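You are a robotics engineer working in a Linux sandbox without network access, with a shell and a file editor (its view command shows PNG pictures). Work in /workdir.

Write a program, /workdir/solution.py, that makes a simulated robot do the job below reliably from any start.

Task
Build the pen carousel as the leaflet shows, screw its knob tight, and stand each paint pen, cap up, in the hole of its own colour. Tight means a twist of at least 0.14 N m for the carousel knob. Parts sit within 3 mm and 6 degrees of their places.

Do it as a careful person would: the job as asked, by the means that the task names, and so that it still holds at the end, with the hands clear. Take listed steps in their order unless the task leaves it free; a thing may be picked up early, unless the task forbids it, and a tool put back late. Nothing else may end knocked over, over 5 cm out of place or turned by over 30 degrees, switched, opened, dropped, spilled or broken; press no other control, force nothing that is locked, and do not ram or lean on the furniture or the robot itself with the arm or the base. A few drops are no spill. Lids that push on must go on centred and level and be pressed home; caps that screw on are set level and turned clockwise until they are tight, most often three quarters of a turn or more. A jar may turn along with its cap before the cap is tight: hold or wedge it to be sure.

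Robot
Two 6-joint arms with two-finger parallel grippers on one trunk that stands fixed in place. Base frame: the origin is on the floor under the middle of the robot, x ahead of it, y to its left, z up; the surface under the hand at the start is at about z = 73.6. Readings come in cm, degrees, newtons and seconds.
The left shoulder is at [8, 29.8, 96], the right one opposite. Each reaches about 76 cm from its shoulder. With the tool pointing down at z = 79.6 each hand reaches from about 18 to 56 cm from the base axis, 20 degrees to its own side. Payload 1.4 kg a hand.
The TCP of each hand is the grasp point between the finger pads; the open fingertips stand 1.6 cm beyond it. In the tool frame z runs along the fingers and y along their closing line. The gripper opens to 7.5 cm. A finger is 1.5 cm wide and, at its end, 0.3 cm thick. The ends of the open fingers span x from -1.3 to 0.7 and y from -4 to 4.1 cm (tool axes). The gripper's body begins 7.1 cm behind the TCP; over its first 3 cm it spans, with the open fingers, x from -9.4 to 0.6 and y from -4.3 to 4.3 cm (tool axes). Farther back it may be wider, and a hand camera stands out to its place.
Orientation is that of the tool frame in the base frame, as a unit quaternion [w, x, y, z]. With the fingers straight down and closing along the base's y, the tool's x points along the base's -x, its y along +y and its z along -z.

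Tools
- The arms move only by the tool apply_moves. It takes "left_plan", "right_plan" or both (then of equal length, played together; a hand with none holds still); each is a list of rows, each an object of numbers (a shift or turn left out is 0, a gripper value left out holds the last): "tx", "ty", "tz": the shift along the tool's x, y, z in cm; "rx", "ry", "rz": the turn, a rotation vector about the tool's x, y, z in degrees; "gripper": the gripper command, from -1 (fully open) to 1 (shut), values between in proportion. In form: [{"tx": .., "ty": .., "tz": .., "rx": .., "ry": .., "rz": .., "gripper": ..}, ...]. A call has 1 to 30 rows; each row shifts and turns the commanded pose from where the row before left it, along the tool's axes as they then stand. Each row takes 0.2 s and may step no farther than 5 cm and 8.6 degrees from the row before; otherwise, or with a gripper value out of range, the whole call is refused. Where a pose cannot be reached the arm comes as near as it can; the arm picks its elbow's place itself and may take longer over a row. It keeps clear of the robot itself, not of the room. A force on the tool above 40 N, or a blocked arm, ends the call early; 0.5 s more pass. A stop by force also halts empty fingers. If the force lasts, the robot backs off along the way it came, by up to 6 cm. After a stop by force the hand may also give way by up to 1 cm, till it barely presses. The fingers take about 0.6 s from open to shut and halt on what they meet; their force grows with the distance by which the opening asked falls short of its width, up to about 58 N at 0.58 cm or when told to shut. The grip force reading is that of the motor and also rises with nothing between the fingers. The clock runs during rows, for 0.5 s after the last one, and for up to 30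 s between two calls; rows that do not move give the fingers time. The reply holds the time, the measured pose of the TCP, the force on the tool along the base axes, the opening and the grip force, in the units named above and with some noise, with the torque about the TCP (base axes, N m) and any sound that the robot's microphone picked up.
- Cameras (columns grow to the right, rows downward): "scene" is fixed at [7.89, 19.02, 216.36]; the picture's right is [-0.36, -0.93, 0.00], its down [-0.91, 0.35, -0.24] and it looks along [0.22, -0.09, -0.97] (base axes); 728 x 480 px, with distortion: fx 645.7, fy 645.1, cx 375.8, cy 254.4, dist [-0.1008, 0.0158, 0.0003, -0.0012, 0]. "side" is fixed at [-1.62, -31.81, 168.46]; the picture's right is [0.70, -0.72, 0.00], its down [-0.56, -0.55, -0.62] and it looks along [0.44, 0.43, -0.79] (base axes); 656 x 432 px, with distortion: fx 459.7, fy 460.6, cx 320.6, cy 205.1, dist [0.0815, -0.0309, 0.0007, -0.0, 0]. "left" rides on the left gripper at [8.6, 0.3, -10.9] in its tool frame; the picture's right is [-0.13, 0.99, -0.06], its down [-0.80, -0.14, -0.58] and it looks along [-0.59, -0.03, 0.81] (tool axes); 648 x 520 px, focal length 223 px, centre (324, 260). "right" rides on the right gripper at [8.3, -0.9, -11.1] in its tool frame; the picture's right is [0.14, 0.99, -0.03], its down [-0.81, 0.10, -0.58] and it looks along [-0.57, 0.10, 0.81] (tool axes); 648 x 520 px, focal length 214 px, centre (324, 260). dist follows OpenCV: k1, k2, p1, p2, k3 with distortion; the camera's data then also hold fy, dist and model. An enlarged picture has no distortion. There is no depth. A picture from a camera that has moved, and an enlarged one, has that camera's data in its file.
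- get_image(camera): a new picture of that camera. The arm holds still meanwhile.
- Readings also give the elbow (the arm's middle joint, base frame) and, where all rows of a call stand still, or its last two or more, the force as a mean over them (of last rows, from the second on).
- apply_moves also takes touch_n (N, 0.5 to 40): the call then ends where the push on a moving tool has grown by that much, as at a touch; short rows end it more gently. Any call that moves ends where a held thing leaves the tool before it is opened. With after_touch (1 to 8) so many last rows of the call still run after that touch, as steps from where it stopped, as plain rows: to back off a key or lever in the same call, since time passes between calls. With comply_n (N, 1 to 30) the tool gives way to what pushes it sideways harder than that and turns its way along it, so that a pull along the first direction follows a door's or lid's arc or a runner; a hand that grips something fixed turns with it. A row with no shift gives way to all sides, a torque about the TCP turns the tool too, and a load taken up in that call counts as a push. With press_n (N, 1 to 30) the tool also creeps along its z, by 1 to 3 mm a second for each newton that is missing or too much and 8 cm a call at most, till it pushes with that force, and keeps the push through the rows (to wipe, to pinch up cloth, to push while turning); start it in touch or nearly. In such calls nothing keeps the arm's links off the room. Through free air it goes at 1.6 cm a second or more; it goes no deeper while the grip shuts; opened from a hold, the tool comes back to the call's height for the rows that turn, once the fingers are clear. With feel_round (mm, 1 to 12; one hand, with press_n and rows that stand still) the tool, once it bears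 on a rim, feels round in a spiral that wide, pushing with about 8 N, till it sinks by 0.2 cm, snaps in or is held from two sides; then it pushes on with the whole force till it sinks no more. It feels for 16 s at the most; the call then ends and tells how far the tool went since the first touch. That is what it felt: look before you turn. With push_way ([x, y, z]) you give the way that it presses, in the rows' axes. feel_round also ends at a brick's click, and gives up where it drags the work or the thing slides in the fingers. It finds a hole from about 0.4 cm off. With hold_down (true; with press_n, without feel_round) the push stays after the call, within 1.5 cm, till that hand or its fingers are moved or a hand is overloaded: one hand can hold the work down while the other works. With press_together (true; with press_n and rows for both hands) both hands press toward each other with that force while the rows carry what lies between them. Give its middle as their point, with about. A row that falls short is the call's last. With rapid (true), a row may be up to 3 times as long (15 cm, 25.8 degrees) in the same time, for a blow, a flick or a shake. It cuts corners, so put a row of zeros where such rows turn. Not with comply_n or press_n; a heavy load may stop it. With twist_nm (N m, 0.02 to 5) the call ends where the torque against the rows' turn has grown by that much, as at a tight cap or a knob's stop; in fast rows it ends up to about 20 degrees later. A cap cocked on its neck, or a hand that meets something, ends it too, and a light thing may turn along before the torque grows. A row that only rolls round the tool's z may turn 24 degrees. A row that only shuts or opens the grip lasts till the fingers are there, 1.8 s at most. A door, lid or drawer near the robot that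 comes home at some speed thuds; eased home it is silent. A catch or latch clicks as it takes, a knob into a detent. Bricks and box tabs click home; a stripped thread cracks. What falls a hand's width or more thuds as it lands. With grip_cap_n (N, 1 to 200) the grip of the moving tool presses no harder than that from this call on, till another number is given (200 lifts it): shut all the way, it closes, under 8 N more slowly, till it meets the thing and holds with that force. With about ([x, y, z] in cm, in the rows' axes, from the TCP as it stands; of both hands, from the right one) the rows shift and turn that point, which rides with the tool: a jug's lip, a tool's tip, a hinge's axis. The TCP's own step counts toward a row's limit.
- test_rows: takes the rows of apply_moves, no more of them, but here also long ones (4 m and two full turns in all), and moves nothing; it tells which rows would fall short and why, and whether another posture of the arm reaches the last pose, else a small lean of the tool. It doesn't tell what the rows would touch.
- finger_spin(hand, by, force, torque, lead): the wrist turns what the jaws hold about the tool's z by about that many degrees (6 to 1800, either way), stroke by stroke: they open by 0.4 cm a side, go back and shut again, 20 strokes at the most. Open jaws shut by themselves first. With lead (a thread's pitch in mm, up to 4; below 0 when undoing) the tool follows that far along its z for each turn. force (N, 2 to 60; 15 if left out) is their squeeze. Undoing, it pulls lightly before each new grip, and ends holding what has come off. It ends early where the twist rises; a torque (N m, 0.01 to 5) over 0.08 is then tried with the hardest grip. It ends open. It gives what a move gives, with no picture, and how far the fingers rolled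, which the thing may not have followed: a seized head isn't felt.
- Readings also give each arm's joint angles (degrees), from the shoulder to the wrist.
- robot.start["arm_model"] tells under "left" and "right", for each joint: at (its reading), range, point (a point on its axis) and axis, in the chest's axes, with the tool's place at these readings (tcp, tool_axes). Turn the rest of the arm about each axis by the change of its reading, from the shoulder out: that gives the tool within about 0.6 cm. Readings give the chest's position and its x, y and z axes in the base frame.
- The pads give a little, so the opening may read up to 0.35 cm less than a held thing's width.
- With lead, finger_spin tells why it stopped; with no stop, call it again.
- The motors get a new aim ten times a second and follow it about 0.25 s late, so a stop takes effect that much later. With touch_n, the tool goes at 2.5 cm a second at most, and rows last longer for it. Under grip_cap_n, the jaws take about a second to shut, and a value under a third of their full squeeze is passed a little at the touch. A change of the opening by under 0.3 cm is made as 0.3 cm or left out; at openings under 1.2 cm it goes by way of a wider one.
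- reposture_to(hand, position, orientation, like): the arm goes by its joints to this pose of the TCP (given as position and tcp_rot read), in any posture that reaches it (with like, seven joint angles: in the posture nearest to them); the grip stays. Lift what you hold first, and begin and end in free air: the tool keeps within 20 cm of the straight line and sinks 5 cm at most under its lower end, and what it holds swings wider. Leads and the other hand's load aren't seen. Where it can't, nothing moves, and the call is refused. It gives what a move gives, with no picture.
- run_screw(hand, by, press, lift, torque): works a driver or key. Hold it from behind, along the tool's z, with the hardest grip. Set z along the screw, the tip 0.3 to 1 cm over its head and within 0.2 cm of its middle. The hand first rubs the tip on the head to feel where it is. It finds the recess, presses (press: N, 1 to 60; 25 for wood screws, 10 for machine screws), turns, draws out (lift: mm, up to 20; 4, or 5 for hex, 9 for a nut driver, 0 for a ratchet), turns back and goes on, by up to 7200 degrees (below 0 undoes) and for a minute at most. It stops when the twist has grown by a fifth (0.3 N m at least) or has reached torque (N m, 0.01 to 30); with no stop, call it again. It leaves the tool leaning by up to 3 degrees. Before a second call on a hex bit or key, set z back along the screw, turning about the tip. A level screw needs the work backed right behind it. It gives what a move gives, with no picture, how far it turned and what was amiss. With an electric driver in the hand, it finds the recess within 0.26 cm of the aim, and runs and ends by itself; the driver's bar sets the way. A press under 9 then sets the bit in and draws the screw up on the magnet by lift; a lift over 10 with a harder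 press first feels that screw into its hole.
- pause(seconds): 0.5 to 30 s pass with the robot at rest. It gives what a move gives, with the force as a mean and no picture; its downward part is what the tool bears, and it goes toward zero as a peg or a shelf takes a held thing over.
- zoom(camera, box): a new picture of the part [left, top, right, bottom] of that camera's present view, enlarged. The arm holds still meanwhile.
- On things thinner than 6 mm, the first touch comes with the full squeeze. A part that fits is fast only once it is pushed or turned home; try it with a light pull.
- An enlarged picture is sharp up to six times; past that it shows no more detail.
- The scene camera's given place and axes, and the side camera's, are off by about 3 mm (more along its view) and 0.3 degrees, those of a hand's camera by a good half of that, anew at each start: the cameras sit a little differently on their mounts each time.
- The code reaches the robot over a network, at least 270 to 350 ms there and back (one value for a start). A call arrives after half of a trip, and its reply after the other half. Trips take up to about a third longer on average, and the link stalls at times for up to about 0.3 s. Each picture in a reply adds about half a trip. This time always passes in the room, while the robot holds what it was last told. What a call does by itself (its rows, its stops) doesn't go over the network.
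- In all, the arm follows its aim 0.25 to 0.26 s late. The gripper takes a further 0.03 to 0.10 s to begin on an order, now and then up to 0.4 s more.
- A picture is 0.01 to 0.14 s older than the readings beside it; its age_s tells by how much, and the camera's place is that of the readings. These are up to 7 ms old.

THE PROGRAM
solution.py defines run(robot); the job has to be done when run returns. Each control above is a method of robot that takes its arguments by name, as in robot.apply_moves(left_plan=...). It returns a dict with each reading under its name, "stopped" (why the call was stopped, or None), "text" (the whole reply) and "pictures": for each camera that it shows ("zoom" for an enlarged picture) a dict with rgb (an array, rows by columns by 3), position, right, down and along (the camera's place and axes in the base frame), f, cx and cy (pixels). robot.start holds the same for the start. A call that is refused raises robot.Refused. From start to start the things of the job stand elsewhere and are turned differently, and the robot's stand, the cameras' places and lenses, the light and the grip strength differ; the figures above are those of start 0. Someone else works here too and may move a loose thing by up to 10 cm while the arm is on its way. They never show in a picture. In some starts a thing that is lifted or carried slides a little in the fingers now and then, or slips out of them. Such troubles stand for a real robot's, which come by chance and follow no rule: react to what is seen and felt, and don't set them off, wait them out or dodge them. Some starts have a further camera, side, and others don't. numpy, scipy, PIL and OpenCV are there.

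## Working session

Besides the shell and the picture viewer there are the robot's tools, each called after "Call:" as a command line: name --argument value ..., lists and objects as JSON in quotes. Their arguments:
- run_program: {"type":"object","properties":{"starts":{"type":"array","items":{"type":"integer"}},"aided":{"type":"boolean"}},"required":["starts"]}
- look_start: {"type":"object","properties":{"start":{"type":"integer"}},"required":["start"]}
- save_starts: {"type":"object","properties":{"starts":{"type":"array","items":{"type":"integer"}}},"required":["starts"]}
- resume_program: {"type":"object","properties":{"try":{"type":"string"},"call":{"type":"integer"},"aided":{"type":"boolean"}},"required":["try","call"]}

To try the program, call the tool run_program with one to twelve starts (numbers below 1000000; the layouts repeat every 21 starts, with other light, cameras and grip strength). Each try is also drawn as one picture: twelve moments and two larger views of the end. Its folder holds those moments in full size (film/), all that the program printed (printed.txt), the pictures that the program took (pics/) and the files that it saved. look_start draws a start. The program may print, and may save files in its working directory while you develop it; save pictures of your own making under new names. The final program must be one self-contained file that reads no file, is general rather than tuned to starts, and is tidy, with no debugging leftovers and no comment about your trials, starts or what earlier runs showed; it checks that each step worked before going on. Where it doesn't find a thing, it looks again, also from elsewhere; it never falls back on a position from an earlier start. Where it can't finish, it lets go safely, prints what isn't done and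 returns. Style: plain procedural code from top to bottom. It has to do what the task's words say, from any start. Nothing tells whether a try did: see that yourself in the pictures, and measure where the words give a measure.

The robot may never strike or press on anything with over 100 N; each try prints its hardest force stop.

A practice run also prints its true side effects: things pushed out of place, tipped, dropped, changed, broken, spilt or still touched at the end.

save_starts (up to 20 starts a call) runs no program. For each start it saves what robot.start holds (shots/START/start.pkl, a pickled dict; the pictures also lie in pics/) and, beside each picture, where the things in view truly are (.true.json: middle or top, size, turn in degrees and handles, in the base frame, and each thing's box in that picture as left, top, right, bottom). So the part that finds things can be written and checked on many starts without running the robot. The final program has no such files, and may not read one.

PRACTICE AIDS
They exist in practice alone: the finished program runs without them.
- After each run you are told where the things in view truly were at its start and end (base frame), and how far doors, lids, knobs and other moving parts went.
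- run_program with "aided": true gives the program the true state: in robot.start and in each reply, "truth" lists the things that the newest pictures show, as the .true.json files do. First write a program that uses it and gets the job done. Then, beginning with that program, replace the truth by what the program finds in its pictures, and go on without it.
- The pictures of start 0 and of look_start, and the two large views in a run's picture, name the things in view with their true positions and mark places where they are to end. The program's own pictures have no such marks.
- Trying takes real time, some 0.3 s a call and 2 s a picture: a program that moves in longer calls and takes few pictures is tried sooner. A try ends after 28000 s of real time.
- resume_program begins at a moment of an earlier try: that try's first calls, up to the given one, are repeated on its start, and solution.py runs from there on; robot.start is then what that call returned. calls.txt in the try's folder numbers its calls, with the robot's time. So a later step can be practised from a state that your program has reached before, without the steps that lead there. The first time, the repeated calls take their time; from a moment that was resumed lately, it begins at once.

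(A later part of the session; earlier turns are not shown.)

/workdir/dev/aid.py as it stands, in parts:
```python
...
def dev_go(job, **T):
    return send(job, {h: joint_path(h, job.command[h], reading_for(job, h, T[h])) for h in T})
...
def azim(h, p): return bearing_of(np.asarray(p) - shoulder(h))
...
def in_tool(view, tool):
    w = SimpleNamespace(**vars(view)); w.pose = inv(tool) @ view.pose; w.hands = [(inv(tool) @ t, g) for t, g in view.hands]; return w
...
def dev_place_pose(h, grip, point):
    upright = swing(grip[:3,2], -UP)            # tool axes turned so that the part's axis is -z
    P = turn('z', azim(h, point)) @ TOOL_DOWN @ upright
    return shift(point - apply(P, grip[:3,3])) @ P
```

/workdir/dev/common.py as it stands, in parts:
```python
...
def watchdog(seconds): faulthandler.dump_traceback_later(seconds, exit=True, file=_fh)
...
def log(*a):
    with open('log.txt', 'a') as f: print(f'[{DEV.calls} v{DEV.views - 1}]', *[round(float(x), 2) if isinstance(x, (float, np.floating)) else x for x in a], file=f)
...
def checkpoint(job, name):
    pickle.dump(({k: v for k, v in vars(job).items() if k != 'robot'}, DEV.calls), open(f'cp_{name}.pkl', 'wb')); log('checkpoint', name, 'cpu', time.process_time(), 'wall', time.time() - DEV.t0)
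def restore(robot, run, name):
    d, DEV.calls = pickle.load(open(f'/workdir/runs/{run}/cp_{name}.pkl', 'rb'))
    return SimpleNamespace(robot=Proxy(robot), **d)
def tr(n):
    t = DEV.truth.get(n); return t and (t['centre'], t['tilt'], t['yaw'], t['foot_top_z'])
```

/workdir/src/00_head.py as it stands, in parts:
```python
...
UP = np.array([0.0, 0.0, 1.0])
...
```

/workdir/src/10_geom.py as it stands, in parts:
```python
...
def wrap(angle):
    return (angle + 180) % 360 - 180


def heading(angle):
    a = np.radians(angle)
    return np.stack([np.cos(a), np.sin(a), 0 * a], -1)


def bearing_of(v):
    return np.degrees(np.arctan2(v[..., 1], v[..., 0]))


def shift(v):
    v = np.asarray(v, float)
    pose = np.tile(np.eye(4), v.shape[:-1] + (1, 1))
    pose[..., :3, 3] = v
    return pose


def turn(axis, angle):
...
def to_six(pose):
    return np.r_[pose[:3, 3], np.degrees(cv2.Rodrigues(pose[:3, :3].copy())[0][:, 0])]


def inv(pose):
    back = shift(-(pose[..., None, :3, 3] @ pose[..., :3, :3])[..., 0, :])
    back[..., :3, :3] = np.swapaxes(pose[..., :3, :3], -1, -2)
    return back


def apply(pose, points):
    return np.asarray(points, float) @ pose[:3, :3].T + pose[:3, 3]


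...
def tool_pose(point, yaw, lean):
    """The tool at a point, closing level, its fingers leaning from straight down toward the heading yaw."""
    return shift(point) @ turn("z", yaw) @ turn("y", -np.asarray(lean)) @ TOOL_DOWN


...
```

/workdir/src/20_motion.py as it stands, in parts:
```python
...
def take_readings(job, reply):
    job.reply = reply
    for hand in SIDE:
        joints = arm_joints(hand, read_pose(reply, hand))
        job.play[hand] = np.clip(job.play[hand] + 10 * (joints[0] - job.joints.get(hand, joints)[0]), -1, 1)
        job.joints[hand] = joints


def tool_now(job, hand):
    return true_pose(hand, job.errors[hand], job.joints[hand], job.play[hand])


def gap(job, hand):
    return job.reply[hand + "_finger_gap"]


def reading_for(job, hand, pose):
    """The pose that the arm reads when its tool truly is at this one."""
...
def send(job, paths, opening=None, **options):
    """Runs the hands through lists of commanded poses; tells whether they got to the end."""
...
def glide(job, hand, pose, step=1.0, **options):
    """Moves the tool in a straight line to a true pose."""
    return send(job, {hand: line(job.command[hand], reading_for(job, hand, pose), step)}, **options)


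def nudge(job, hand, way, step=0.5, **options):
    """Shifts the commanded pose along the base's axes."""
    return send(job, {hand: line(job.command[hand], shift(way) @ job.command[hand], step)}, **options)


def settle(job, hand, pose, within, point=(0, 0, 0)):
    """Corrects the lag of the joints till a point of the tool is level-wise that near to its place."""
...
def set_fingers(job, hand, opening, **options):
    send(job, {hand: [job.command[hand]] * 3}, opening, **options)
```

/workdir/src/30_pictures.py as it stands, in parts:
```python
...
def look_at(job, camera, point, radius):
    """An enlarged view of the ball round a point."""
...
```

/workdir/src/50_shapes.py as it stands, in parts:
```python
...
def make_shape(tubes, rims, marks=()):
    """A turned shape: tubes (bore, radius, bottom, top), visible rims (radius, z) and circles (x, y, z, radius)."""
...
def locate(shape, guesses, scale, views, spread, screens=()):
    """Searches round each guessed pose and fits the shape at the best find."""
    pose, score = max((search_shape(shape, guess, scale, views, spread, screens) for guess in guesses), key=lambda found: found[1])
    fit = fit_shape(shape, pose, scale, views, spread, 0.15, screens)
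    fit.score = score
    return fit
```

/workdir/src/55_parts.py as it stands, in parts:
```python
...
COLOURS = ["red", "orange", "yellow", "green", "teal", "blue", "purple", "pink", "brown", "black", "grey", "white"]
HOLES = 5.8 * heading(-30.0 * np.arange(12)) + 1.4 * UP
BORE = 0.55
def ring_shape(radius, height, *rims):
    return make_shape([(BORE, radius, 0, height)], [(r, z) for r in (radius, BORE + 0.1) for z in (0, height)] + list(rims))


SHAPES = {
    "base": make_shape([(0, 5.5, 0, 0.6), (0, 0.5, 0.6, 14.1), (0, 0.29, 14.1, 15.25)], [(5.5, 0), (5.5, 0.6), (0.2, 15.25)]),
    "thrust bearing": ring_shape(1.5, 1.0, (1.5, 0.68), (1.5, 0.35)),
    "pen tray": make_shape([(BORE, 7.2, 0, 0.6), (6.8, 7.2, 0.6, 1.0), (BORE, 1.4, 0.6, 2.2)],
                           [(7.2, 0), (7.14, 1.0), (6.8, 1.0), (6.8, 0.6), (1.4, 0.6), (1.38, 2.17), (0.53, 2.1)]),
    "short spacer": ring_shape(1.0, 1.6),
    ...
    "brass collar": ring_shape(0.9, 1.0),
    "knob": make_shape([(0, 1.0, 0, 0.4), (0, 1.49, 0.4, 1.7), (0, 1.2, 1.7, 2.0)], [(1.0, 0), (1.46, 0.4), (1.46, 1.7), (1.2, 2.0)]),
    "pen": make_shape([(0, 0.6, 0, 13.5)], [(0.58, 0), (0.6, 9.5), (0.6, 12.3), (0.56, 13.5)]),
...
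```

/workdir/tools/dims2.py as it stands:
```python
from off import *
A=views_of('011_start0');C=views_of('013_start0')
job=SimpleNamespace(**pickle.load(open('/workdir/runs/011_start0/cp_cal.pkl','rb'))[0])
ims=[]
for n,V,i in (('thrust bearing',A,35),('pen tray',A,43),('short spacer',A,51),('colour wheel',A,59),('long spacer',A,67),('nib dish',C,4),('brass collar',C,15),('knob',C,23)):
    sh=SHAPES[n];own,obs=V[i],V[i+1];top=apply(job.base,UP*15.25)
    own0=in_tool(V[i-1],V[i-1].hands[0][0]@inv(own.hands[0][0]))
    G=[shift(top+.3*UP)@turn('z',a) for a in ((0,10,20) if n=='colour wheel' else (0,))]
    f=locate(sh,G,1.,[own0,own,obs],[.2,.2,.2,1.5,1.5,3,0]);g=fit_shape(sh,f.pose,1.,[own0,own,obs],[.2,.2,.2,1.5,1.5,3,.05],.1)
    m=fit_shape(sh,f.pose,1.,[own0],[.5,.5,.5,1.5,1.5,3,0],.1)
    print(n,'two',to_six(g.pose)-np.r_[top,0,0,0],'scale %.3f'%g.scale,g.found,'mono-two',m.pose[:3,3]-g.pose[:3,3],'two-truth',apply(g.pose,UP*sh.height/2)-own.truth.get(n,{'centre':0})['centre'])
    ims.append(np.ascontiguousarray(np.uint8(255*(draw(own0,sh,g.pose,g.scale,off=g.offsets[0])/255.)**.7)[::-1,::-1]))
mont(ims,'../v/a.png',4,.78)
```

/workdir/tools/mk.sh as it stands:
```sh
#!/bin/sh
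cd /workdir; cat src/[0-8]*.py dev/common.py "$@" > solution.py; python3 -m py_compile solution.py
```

View /workdir/v/a.png

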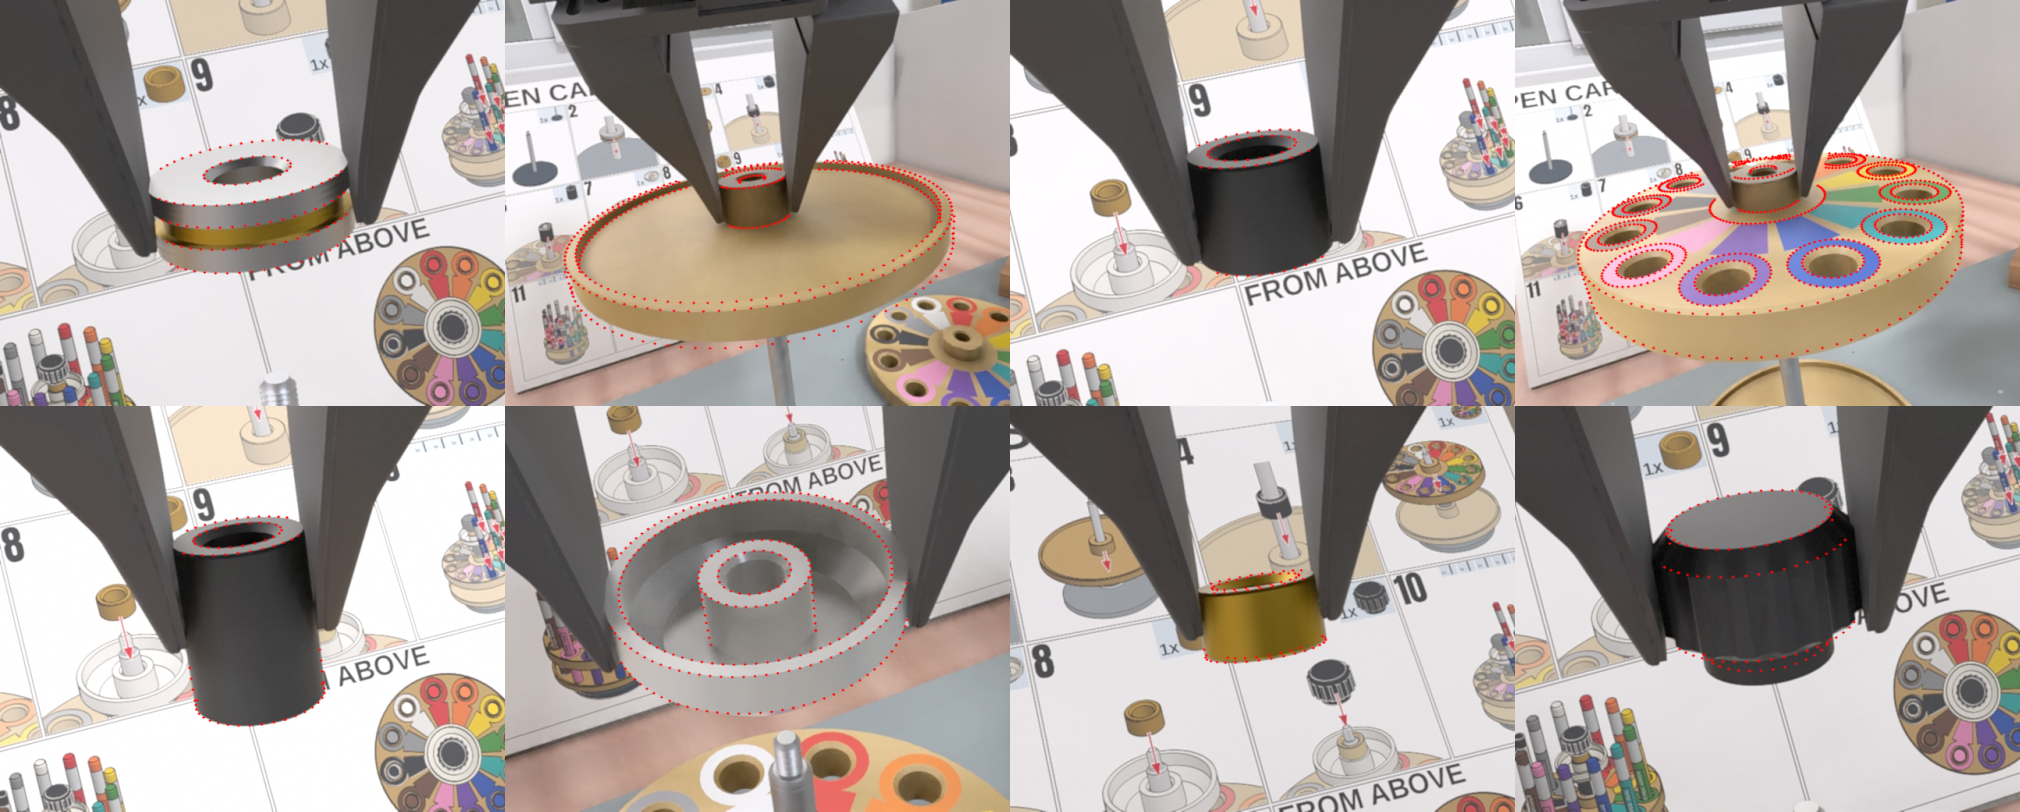

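```bash
cd /workdir; python3 - <<'E'
p='src/55_parts.py';s=open(p).read()
s=s.replace('''    return make_shape([(BORE, radius, 0, height)], [(r, z) for r in (radius, BORE + 0.1) for z in (0, height)] + list(rims))''',
'''    rounded = [(radius - 0.02, 0.025), (radius - 0.02, height - 0.02), (BORE + 0.1, 0), (BORE + 0.1, height)]
    return make_shape([(BORE, radius - 0.005, 0, height)], rounded + list(rims))''')
s=s.replace('''[(0, 1.0, 0, 0.4), (0, 1.49, 0.4, 1.7), (0, 1.2, 1.7, 2.0)], [(1.0, 0), (1.46, 0.4), (1.46, 1.7), (1.2, 2.0)]''','''[(0, 1.0, 0, 0.6), (0, 1.48, 0.6, 1.9), (0, 1.2, 1.9, 2.2)], [(0.98, 0), (1.45, 0.6), (1.46, 1.9), (1.2, 2.2)]''')
s=s.replace("[(7.2, 0), (7.14, 1.0)","[(7.12, 0.1), (7.12, 1.0)").replace("(0, 0.5, 0.6, 14.1)","(0, 0.5, 1.5, 14.1)")
open(p,'w').write(s)
E
cd tools; timeout 200 python3 dims2.py; cd ..
cat > dev/e8.py <<'E'
def run(robot):
    watchdog(2700)
    job = restore(robot, '013_start0', 'turned'); h='left'; top = apply(job.base, UP*15.25)
    set_fingers(job, h, 4.4)
    def pose(yaw, z): return shift(-0.35*heading(yaw)) @ tool_pose(apply(job.base, UP*z), yaw, 25) @ shift([-0.6, 0, -1.45])
    az = azim(h, top); z = 15.75
    def arc(a, b, z0, z1, step, **kw):
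        n = int(abs(a-b)/step)+2
        return send(job, {h: [reading_for(job, h, pose(az+y, zz)) for y, zz in zip(np.linspace(a, b, n)[1:], np.linspace(z0, z1, n)[1:])]}, **kw)
    def yaw(): return wrap(bearing_of(tool_now(job,h)[:3,1]) - 90 - az)
    def twist():
        M=[]
        for k in range(3): take_readings(job, job.robot.pause(seconds=0.5)); M.append(job.reply['left_wrist_torque'][2])
        return np.array(M)
    glide(job, h, pose(az+75, z))
    for stroke in range(24):
        t=time.time(); send(job, {h:[job.command[h]]}, 0, grip_cap_n=20)
        ok = arc(75, -75, z, z-.042, 8, twist_nm=0.2); z -= .042; r = job.reply
        log('stroke', stroke, ok, yaw(), r['left_force'], r['left_wrist_torque'], gap(job,h), r['left_gripper_force'], time.time()-t)
        if stroke % 4 == 0 or not ok: look_at(job, 'right', top, 3)
        if not ok or r['left_wrist_torque'][2] > .15:
            M = twist(); log('twist', M)
            if stroke > 8 and (M.mean() > .1 or yaw() > 55): break
        send(job, {h:[job.command[h]]}, 4.4); arc(yaw(), 75, z, z, 20, rapid=True)
    send(job, {h:[job.command[h]]}, 4.4); arc(yaw(), 30, z, z, 8); log('free', twist()); send(job, {h:[job.command[h]]}, 0); log('shut', twist())
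    for k in range(14):
        arc(30-3*k, 27-3*k, z, z, 2); M = twist(); log('tighten', k, yaw(), M, job.reply['left_force'])
        if M.mean() > .33: break
    look_at(job, h, top, 3); set_fingers(job, h, 4.4); nudge(job, h, 7*UP, 3); checkpoint(job, 'tight')
    for c in ('red','yellow','orange'):
        n = c+' paint pen'; k = COLOURS.index(c)
        P = shift(np.r_[np.array(job.T[n]['centre'][:2])+[-.2,.25], 74.7])
        sh = SHAPES['pen']; azp = azim(h, P[:3,3])
        def G(pose): return shift(-0.3*heading(azp)) @ tool_pose(apply(pose, UP*11.3), azp, 45) @ shift([-0.6, 0, -1.45])
        dev_go(job, left=shift(11*UP)@G(P)); a = look_at(job, h, apply(P, 9*UP), 6)
        glide(job, h, shift(4*UP)@G(P), 2, opening=2.8); b = look_at(job, h, apply(P, 9*UP), 6)
        f = locate(sh, [P], 1., [a, b], [.3,.3,.2,1,1,0,0]); log(n, to_six(f.pose), f.found)
        glide(job, h, G(f.pose), 1); settle(job, h, G(f.pose), .08); grip = inv(tool_now(job,h)) @ f.pose
        set_fingers(job, h, 0, grip_cap_n=20); log('gap', gap(job,h)); ok = nudge(job, h, 4*UP, .7); log('out', ok, job.reply['left_force']); nudge(job, h, 11*UP, 3)
        hole = apply(job.base @ shift(6.3*UP) @ turn('z', -41), HOLES[k])
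        dev_go(job, left=dev_place_pose(h, grip, hole + 10.5*UP))
        v = look_at(job, h, apply(tool_now(job,h)@grip, 6*UP), 8)
        f = locate(sh, [grip], 1., [in_tool(v, tool_now(job,h))], [.1,.1,.1,1,1.5,1,0]); log('held', to_six(inv(grip)@f.pose), f.found, tr(n)); grip = f.pose
        w = look_at(job, h, apply(job.base, 7.7*UP), 8)
        f = locate(SHAPES['colour wheel'], [job.base @ shift(6.3*UP) @ turn('z', tr('colour wheel')[2]+90)], 1., [w], [.15,.15,.1,.5,.5,3,0]); log('wheel', to_six(inv(job.base)@f.pose), f.found, tr('colour wheel'))
        hole = apply(f.pose, HOLES[k]); Q = dev_place_pose(h, grip, hole + .6*UP); glide(job, h, Q, 2); settle(job, h, Q, .06, grip[:3,3])
        look_at(job, h, hole, 3); look_at(job, 'right', hole, 3); log(tr(n))
        for d in (1.5, 3.5):
            ok = nudge(job, h, -d*UP, .3, touch_n=4); log('in', ok, apply(tool_now(job,h), grip[:3,3]) - hole, job.reply['left_force'])
        look_at(job, 'right', hole+3*UP, 9); set_fingers(job, h, 2.0); nudge(job, h, 5*UP, 2); look_at(job, 'right', hole+3*UP, 9); log('stands', tr(n), tr('colour wheel'), tr('pen tray'))
        checkpoint(job, c)
E
tools/mk.sh dev/aid.py dev/e8.py
```

```text
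thrust bearing two [-0.12  0.08  0.43  0.31  1.18 -0.56] scale 1.013 [0.73 0.81 0.46] mono-two [-0.15  0.07  0.07] two-truth [ 0.11  0.32 -0.43]
pen tray two [0.04 0.05 0.27 0.69 1.16 3.  ] scale 1.006 [0.59 0.5  0.56] mono-two [-0.08  0.    0.06] two-truth [ 0.07  0.28 -0.49]
short spacer two [-0.21  0.09  0.48  0.15  0.32  5.53] scale 0.999 [0.89 0.87 0.78] mono-two [ 0.02 -0.01  0.  ] two-truth [ 0.    0.23 -0.39]
colour wheel two [ 0.12 -0.02  0.31  1.28  1.56 19.13] scale 1.010 [0.65 0.66 0.45] mono-two [-0.11  0.07  0.09] two-truth [ 0.27  0.1  -0.36]
long spacer two [-0.28  0.15  0.42  0.02  0.36  0.94] scale 0.992 [0.89 0.88 0.84] mono-two [ 0.11 -0.05 -0.04] two-truth [ 0.04  0.29 -0.44]
nib dish two [-0.14 -0.01  0.42 -0.11  0.32  0.58] scale 0.995 [0.83 0.84 0.53] mono-two [ 0.05 -0.02 -0.03] two-truth [-0.12  0.23 -0.34]
brass collar two [-0.53  0.23  0.49 -0.36  0.46  5.53] scale 1.000 [0.7  0.7  0.66] mono-two [0.01 0.   0.  ] two-truth [-0.11  0.28 -0.37]
knob two [ 0.06 -0.09  0.15  0.13 -0.14  0.84] scale 0.999 [0.64 0.61 0.49] mono-two [ 0.02 -0.01 -0.01] two-truth [46.57 10.55 90.89]
```

Call:
resume_program --try "013_start0" --call 412 --aided true

```text
start 0: the program ran to its end; ended at 1004 s after 209 calls; force stops 0; side effects: none; picture: runs/014_start0/film.png
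truly, at the start (base frame, cm): thrust bearing middle [35.2, 16.2, 75.3], turned 35.0 degrees; pen tray middle [51.9, 28.0, 75.8], turned 15.0 degrees; short spacer middle [34.3, 11.7, 75.5], turned 39.0 degrees; colour wheel middle [47.7, -6.0, 76.1], turned -146.0 degrees; long spacer middle [34.3, 20.9, 76.0], turned 82.0 degrees; nib dish middle [29.8, 27.8, 75.5], turned 86.0 degrees; brass collar middle [33.3, 5.5, 75.3], turned 163.0 degrees; red paint pen middle [57.8, 44.0, 81.9], turned 124.0 degrees; orange paint pen middle [61.7, 41.0, 81.9], turned -54.0 degrees; yellow paint pen middle [53.9, 47.1, 81.9], turned -20.0 degrees; green paint pen middle [40.0, -22.2, 81.9], turned 115.0 degrees; teal paint pen middle [50.9, -23.9, 81.9], turned -70.0 degrees; blue paint pen middle [41.5, -26.9, 81.9], turned 111.0 degrees; purple paint pen middle [50.8, 43.2, 81.9], turned 168.0 degrees; pink paint pen middle [44.7, -20.7, 81.9], turned -1.0 degrees; brown paint pen middle [54.7, 40.1, 81.9], turned -113.0 degrees
truly, at the end (base frame, cm): pen tray middle [46.5, 10.4, 78.4], turned -10.0 degrees; colour wheel middle [46.4, 10.5, 82.5], turned -133.0 degrees; long spacer middle [46.4, 10.5, 85.2], turned 76.0 degrees; nib dish middle [46.4, 10.5, 87.2], turned 68.0 degrees; brass collar middle [46.4, 10.5, 88.5], turned 169.0 degrees; red paint pen middle [50.6, 6.5, 84.7], turned 81.0 degrees; orange paint pen middle [48.0, 5.0, 84.7], turned -96.0 degrees; yellow paint pen middle [45.1, 4.9, 84.7], turned -72.0 degrees; green paint pen middle [39.9, -22.2, 81.9], turned 115.0 degrees; teal paint pen middle [50.9, -23.9, 81.9], turned -70.0 degrees; blue paint pen middle [41.5, -26.9, 81.9], turned 111.0 degrees; purple paint pen middle [50.7, 43.1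, 81.9], turned 168.0 degrees; pink paint pen middle [44.7, -20.7, 81.9], turned -1.0 degrees; brown paint pen middle [54.7, 40.1, 81.9], turned -113.0 degrees; black paint pen middle [58.6, 37.0, 81.9], turned -14.0 degrees; grey paint pen middle [46.2, -25.4, 81.9], turned 38.0 degrees
```

```bash
cd /workdir; ls; ls runs | tail -30; wc -l src/* dev/* tools/*; cat runs/014_start0/log.txt | head -150
```

```text
__pycache__
dev
pics
runs
shots
solution.py
src
start0
tools
v
007_start40
008_start0
008_start1
008_start5
009_start0
010_start0
011_start0
012_start0
013_start0
014_start0
S21
S22
S23
S24
S25
S26
S27
S28
S29
S30
S31
S32
S33
S34
S35
S36
S37
S38
S39
S40
   19 src/00_head.py
  135 src/10_geom.py
   98 src/20_motion.py
   43 src/25_gripper.py
  103 src/30_pictures.py
  160 src/40_calib.py
  150 src/50_shapes.py
   30 src/55_parts.py
   65 dev/aid.py
   41 dev/common.py
   27 dev/e1.py
   19 dev/e2.py
   30 dev/e3.py
   20 dev/e4.py
   24 dev/e5.py
   26 dev/e6.py
   35 dev/e7.py
   51 dev/e8.py
   77 dev/kin.py
   68 tools/ba.py
   41 tools/dims.py
   13 tools/dims2.py
   30 tools/fitkin.py
    8 tools/fr.py
    8 tools/lg.py
    2 tools/mk.sh
   17 tools/mont.py
   59 tools/off.py
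    9 tools/sv.py
   11 tools/t_cal.py
   36 tools/tips.py
    6 tools/v1.py
 1461 total
[416 v-1] stroke 0 True -74.36 [0.6, -0.7, -0.2] [0.04, 0.14, 0.02] 2.91 15.9 23.67
[421 v0] stroke 1 True -75.06 [-1.9, -0.5, -1.0] [-0.1, 0.01, 0.02] 2.86 17.0 25.01
[425 v0] stroke 2 True -75.0 [-1.5, -0.1, 0.0] [0.0, 0.15, 0.0] 2.86 17.1 24.04
[429 v0] stroke 3 True -74.87 [-2.7, 1.2, 0.1] [-0.05, 0.09, 0.05] 2.86 16.4 25.59
[433 v0] stroke 4 True -74.81 [-2.3, -0.3, -0.5] [0.01, 0.04, 0.09] 2.86 17.0 24.32
[438 v1] stroke 5 True -75.19 [-1.9, -0.2, -0.5] [-0.03, 0.0, 0.01] 2.86 18.0 26.66
[442 v1] stroke 6 True -74.55 [-2.1, 0.0, -0.4] [-0.03, 0.37, 0.03] 2.86 18.1 25.0
[446 v1] stroke 7 True -74.8 [0.6, -1.4, -0.4] [0.0, 0.3, 0.04] 2.89 17.2 23.33
[450 v1] stroke 8 True -74.95 [-1.7, -0.7, 0.3] [0.08, 0.26, 0.04] 2.89 17.5 23.5
[455 v2] stroke 9 True -74.84 [0.1, -0.2, -0.1] [-0.02, 0.37, 0.03] 2.86 18.1 28.35
[459 v2] stroke 10 False -59.65 [1.9, 1.0, 2.8] [0.04, 0.07, -0.13] 2.86 17.7 28.57
[463 v3] twist [-0.01 -0.03 -0.04]
[467 v3] stroke 11 False 66.63 [1.0, 0.5, -0.4] [0.04, 0.02, -0.06] 2.86 17.2 11.1
[471 v4] twist [0.09 0.03 0.02]
[476 v4] free [0.02 0.02 0.01]
[480 v4] shut [0.01 0.01 0.03]
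[484 v4] tighten 0 28.13 [0.19 0.15 0.12] [-0.2, -0.5, 1.5]
[488 v4] tighten 1 25.67 [0.12 0.15 0.13] [0.2, -1.3, 1.2]
[492 v4] tighten 2 22.76 [0.19 0.18 0.19] [0.4, -0.1, 2.0]
[496 v4] tighten 3 19.48 [0.12 0.1  0.12] [-0.3, 0.4, -0.2]
[500 v4] tighten 4 16.31 [0.11 0.11 0.09] [0.4, -0.2, 2.3]
[504 v4] tighten 5 12.6 [ 0.01 -0.02  0.01] [-0.4, 0.3, 0.2]
[508 v4] tighten 6 10.32 [0.08 0.11 0.1 ] [0.7, -0.8, 0.3]
[512 v4] tighten 7 7.6 [0.22 0.12 0.12] [0.3, -0.4, 0.2]
[516 v4] tighten 8 5.06 [0.25 0.26 0.25] [-0.9, -0.8, -0.1]
[520 v4] tighten 9 2.23 [0.17 0.25 0.24] [1.3, 0.0, 1.0]
[524 v4] tighten 10 -0.86 [0.23 0.25 0.25] [-0.3, -0.5, 0.0]
[528 v4] tighten 11 -3.84 [0.19 0.23 0.16] [-0.1, 0.8, 1.3]
[532 v4] tighten 12 -6.94 [0.21 0.2  0.19] [0.8, -0.3, -0.4]
[536 v4] tighten 13 -10.33 [0.19 0.14 0.12] [-0.1, -0.3, 0.3]
[539 v5] checkpoint tight cpu 1.96 wall 1368.35
[543 v7] red paint pen [57.52 44.35 74.71  0.28  0.38 -0.01] [0.76 0.63]
[547 v7] gap 1.17
[548 v7] out True [0.3, 0.0, -1.0]
[551 v8] held [ 0.18  0.09  0.09 -0.15 -0.12 -1.61] [0.86] ([50.7, 6.7, 99.6], 0, 81.0, [92.9, 106.4])
[552 v9] wheel [ -0.09   0.08   6.26   0.77   1.13 -42.38] [0.48] ([46.4, 10.5, 82.5], 0, -133.0, [81.1, 83.9])
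[559 v11] ([50.5, 6.5, 89.6], 0, 81.0, [82.9, 96.4])
[560 v11] in True [-0.02  0.01 -0.83] [-0.4, 0.1, -0.3]
[561 v11] in True [ 0.04 -0.03 -4.45] [-0.1, -0.1, 0.0]
[565 v13] stands ([50.6, 6.6, 84.7], 0, 81.0, [77.9, 91.4]) ([46.4, 10.5, 82.5], 0, -133.0, [81.1, 83.9]) ([46.4, 10.4, 78.4], 0, -10.0, [77.3, 79.5])
[565 v13] checkpoint red cpu 2.5 wall 1414.02
[569 v15] yellow paint pen [53.69 47.37 74.72  0.3   0.55 -0.02] [0.76 0.79]
[572 v15] gap 1.14
[573 v15] out True [-1.0, -0.1, -1.8]
[576 v16] held [ 0.28  0.13  0.16  0.46 -1.64  2.18] [0.75] ([45.4, 4.4, 99.7], 0, -69.0, [92.9, 106.4])
[577 v17] wheel [ -0.     0.14   6.22  -0.06   0.39 -43.04] [0.38] ([46.4, 10.5, 82.5], 0, -133.0, [81.1, 83.9])
[589 v19] ([45.1, 5.0, 89.8], 1, -69.0, [83.1, 96.6])
[590 v19] in True [ 0.04 -0.11 -0.29] [0.2, -0.1, 0.3]
[591 v19] in True [-0.06 -0.14 -4.01] [0.2, 0.5, -0.3]
[595 v21] stands ([45.0, 4.9, 84.7], 0, -69.0, [77.9, 91.4]) ([46.4, 10.5, 82.5], 0, -134.0, [81.1, 83.9]) ([46.4, 10.4, 78.4], 0, -10.0, [77.3, 79.5])
[595 v21] checkpoint yellow cpu 3.05 wall 1470.27
[599 v23] orange paint pen [61.41 41.32 74.69  0.21  0.33 -0.01] [0.66 0.57]
[602 v23] gap 1.14
[603 v23] out True [0.1, -0.7, -0.3]
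[606 v24] held [ 0.21  0.08  0.06  0.46 -1.27 -0.1 ] [0.75] ([48.2, 4.8, 99.7], 1, -96.0, [92.9, 106.4])
[607 v25] wheel [  0.42   0.3    6.28   1.39  -0.15 -48.32] [0.22] ([46.4, 10.5, 82.5], 0, -134.0, [81.1, 83.9])
[615 v27] ([48.0, 5.0, 89.7], 2, -96.0, [82.9, 96.4])
[616 v27] in True [ 0.12 -0.07 -0.55] [0.3, -0.2, 0.1]
[617 v27] in True [ 0.15 -0.1  -4.16] [1.3, -0.2, -0.1]
[621 v29] stands ([48.0, 5.0, 84.7], 0, -96.0, [77.9, 91.4]) ([46.4, 10.5, 82.5], 0, -133.0, [81.1, 83.9]) ([46.5, 10.4, 78.4], 0, -10.0, [77.3, 79.5])
[621 v29] checkpoint orange cpu 3.58 wall 1530.14
```

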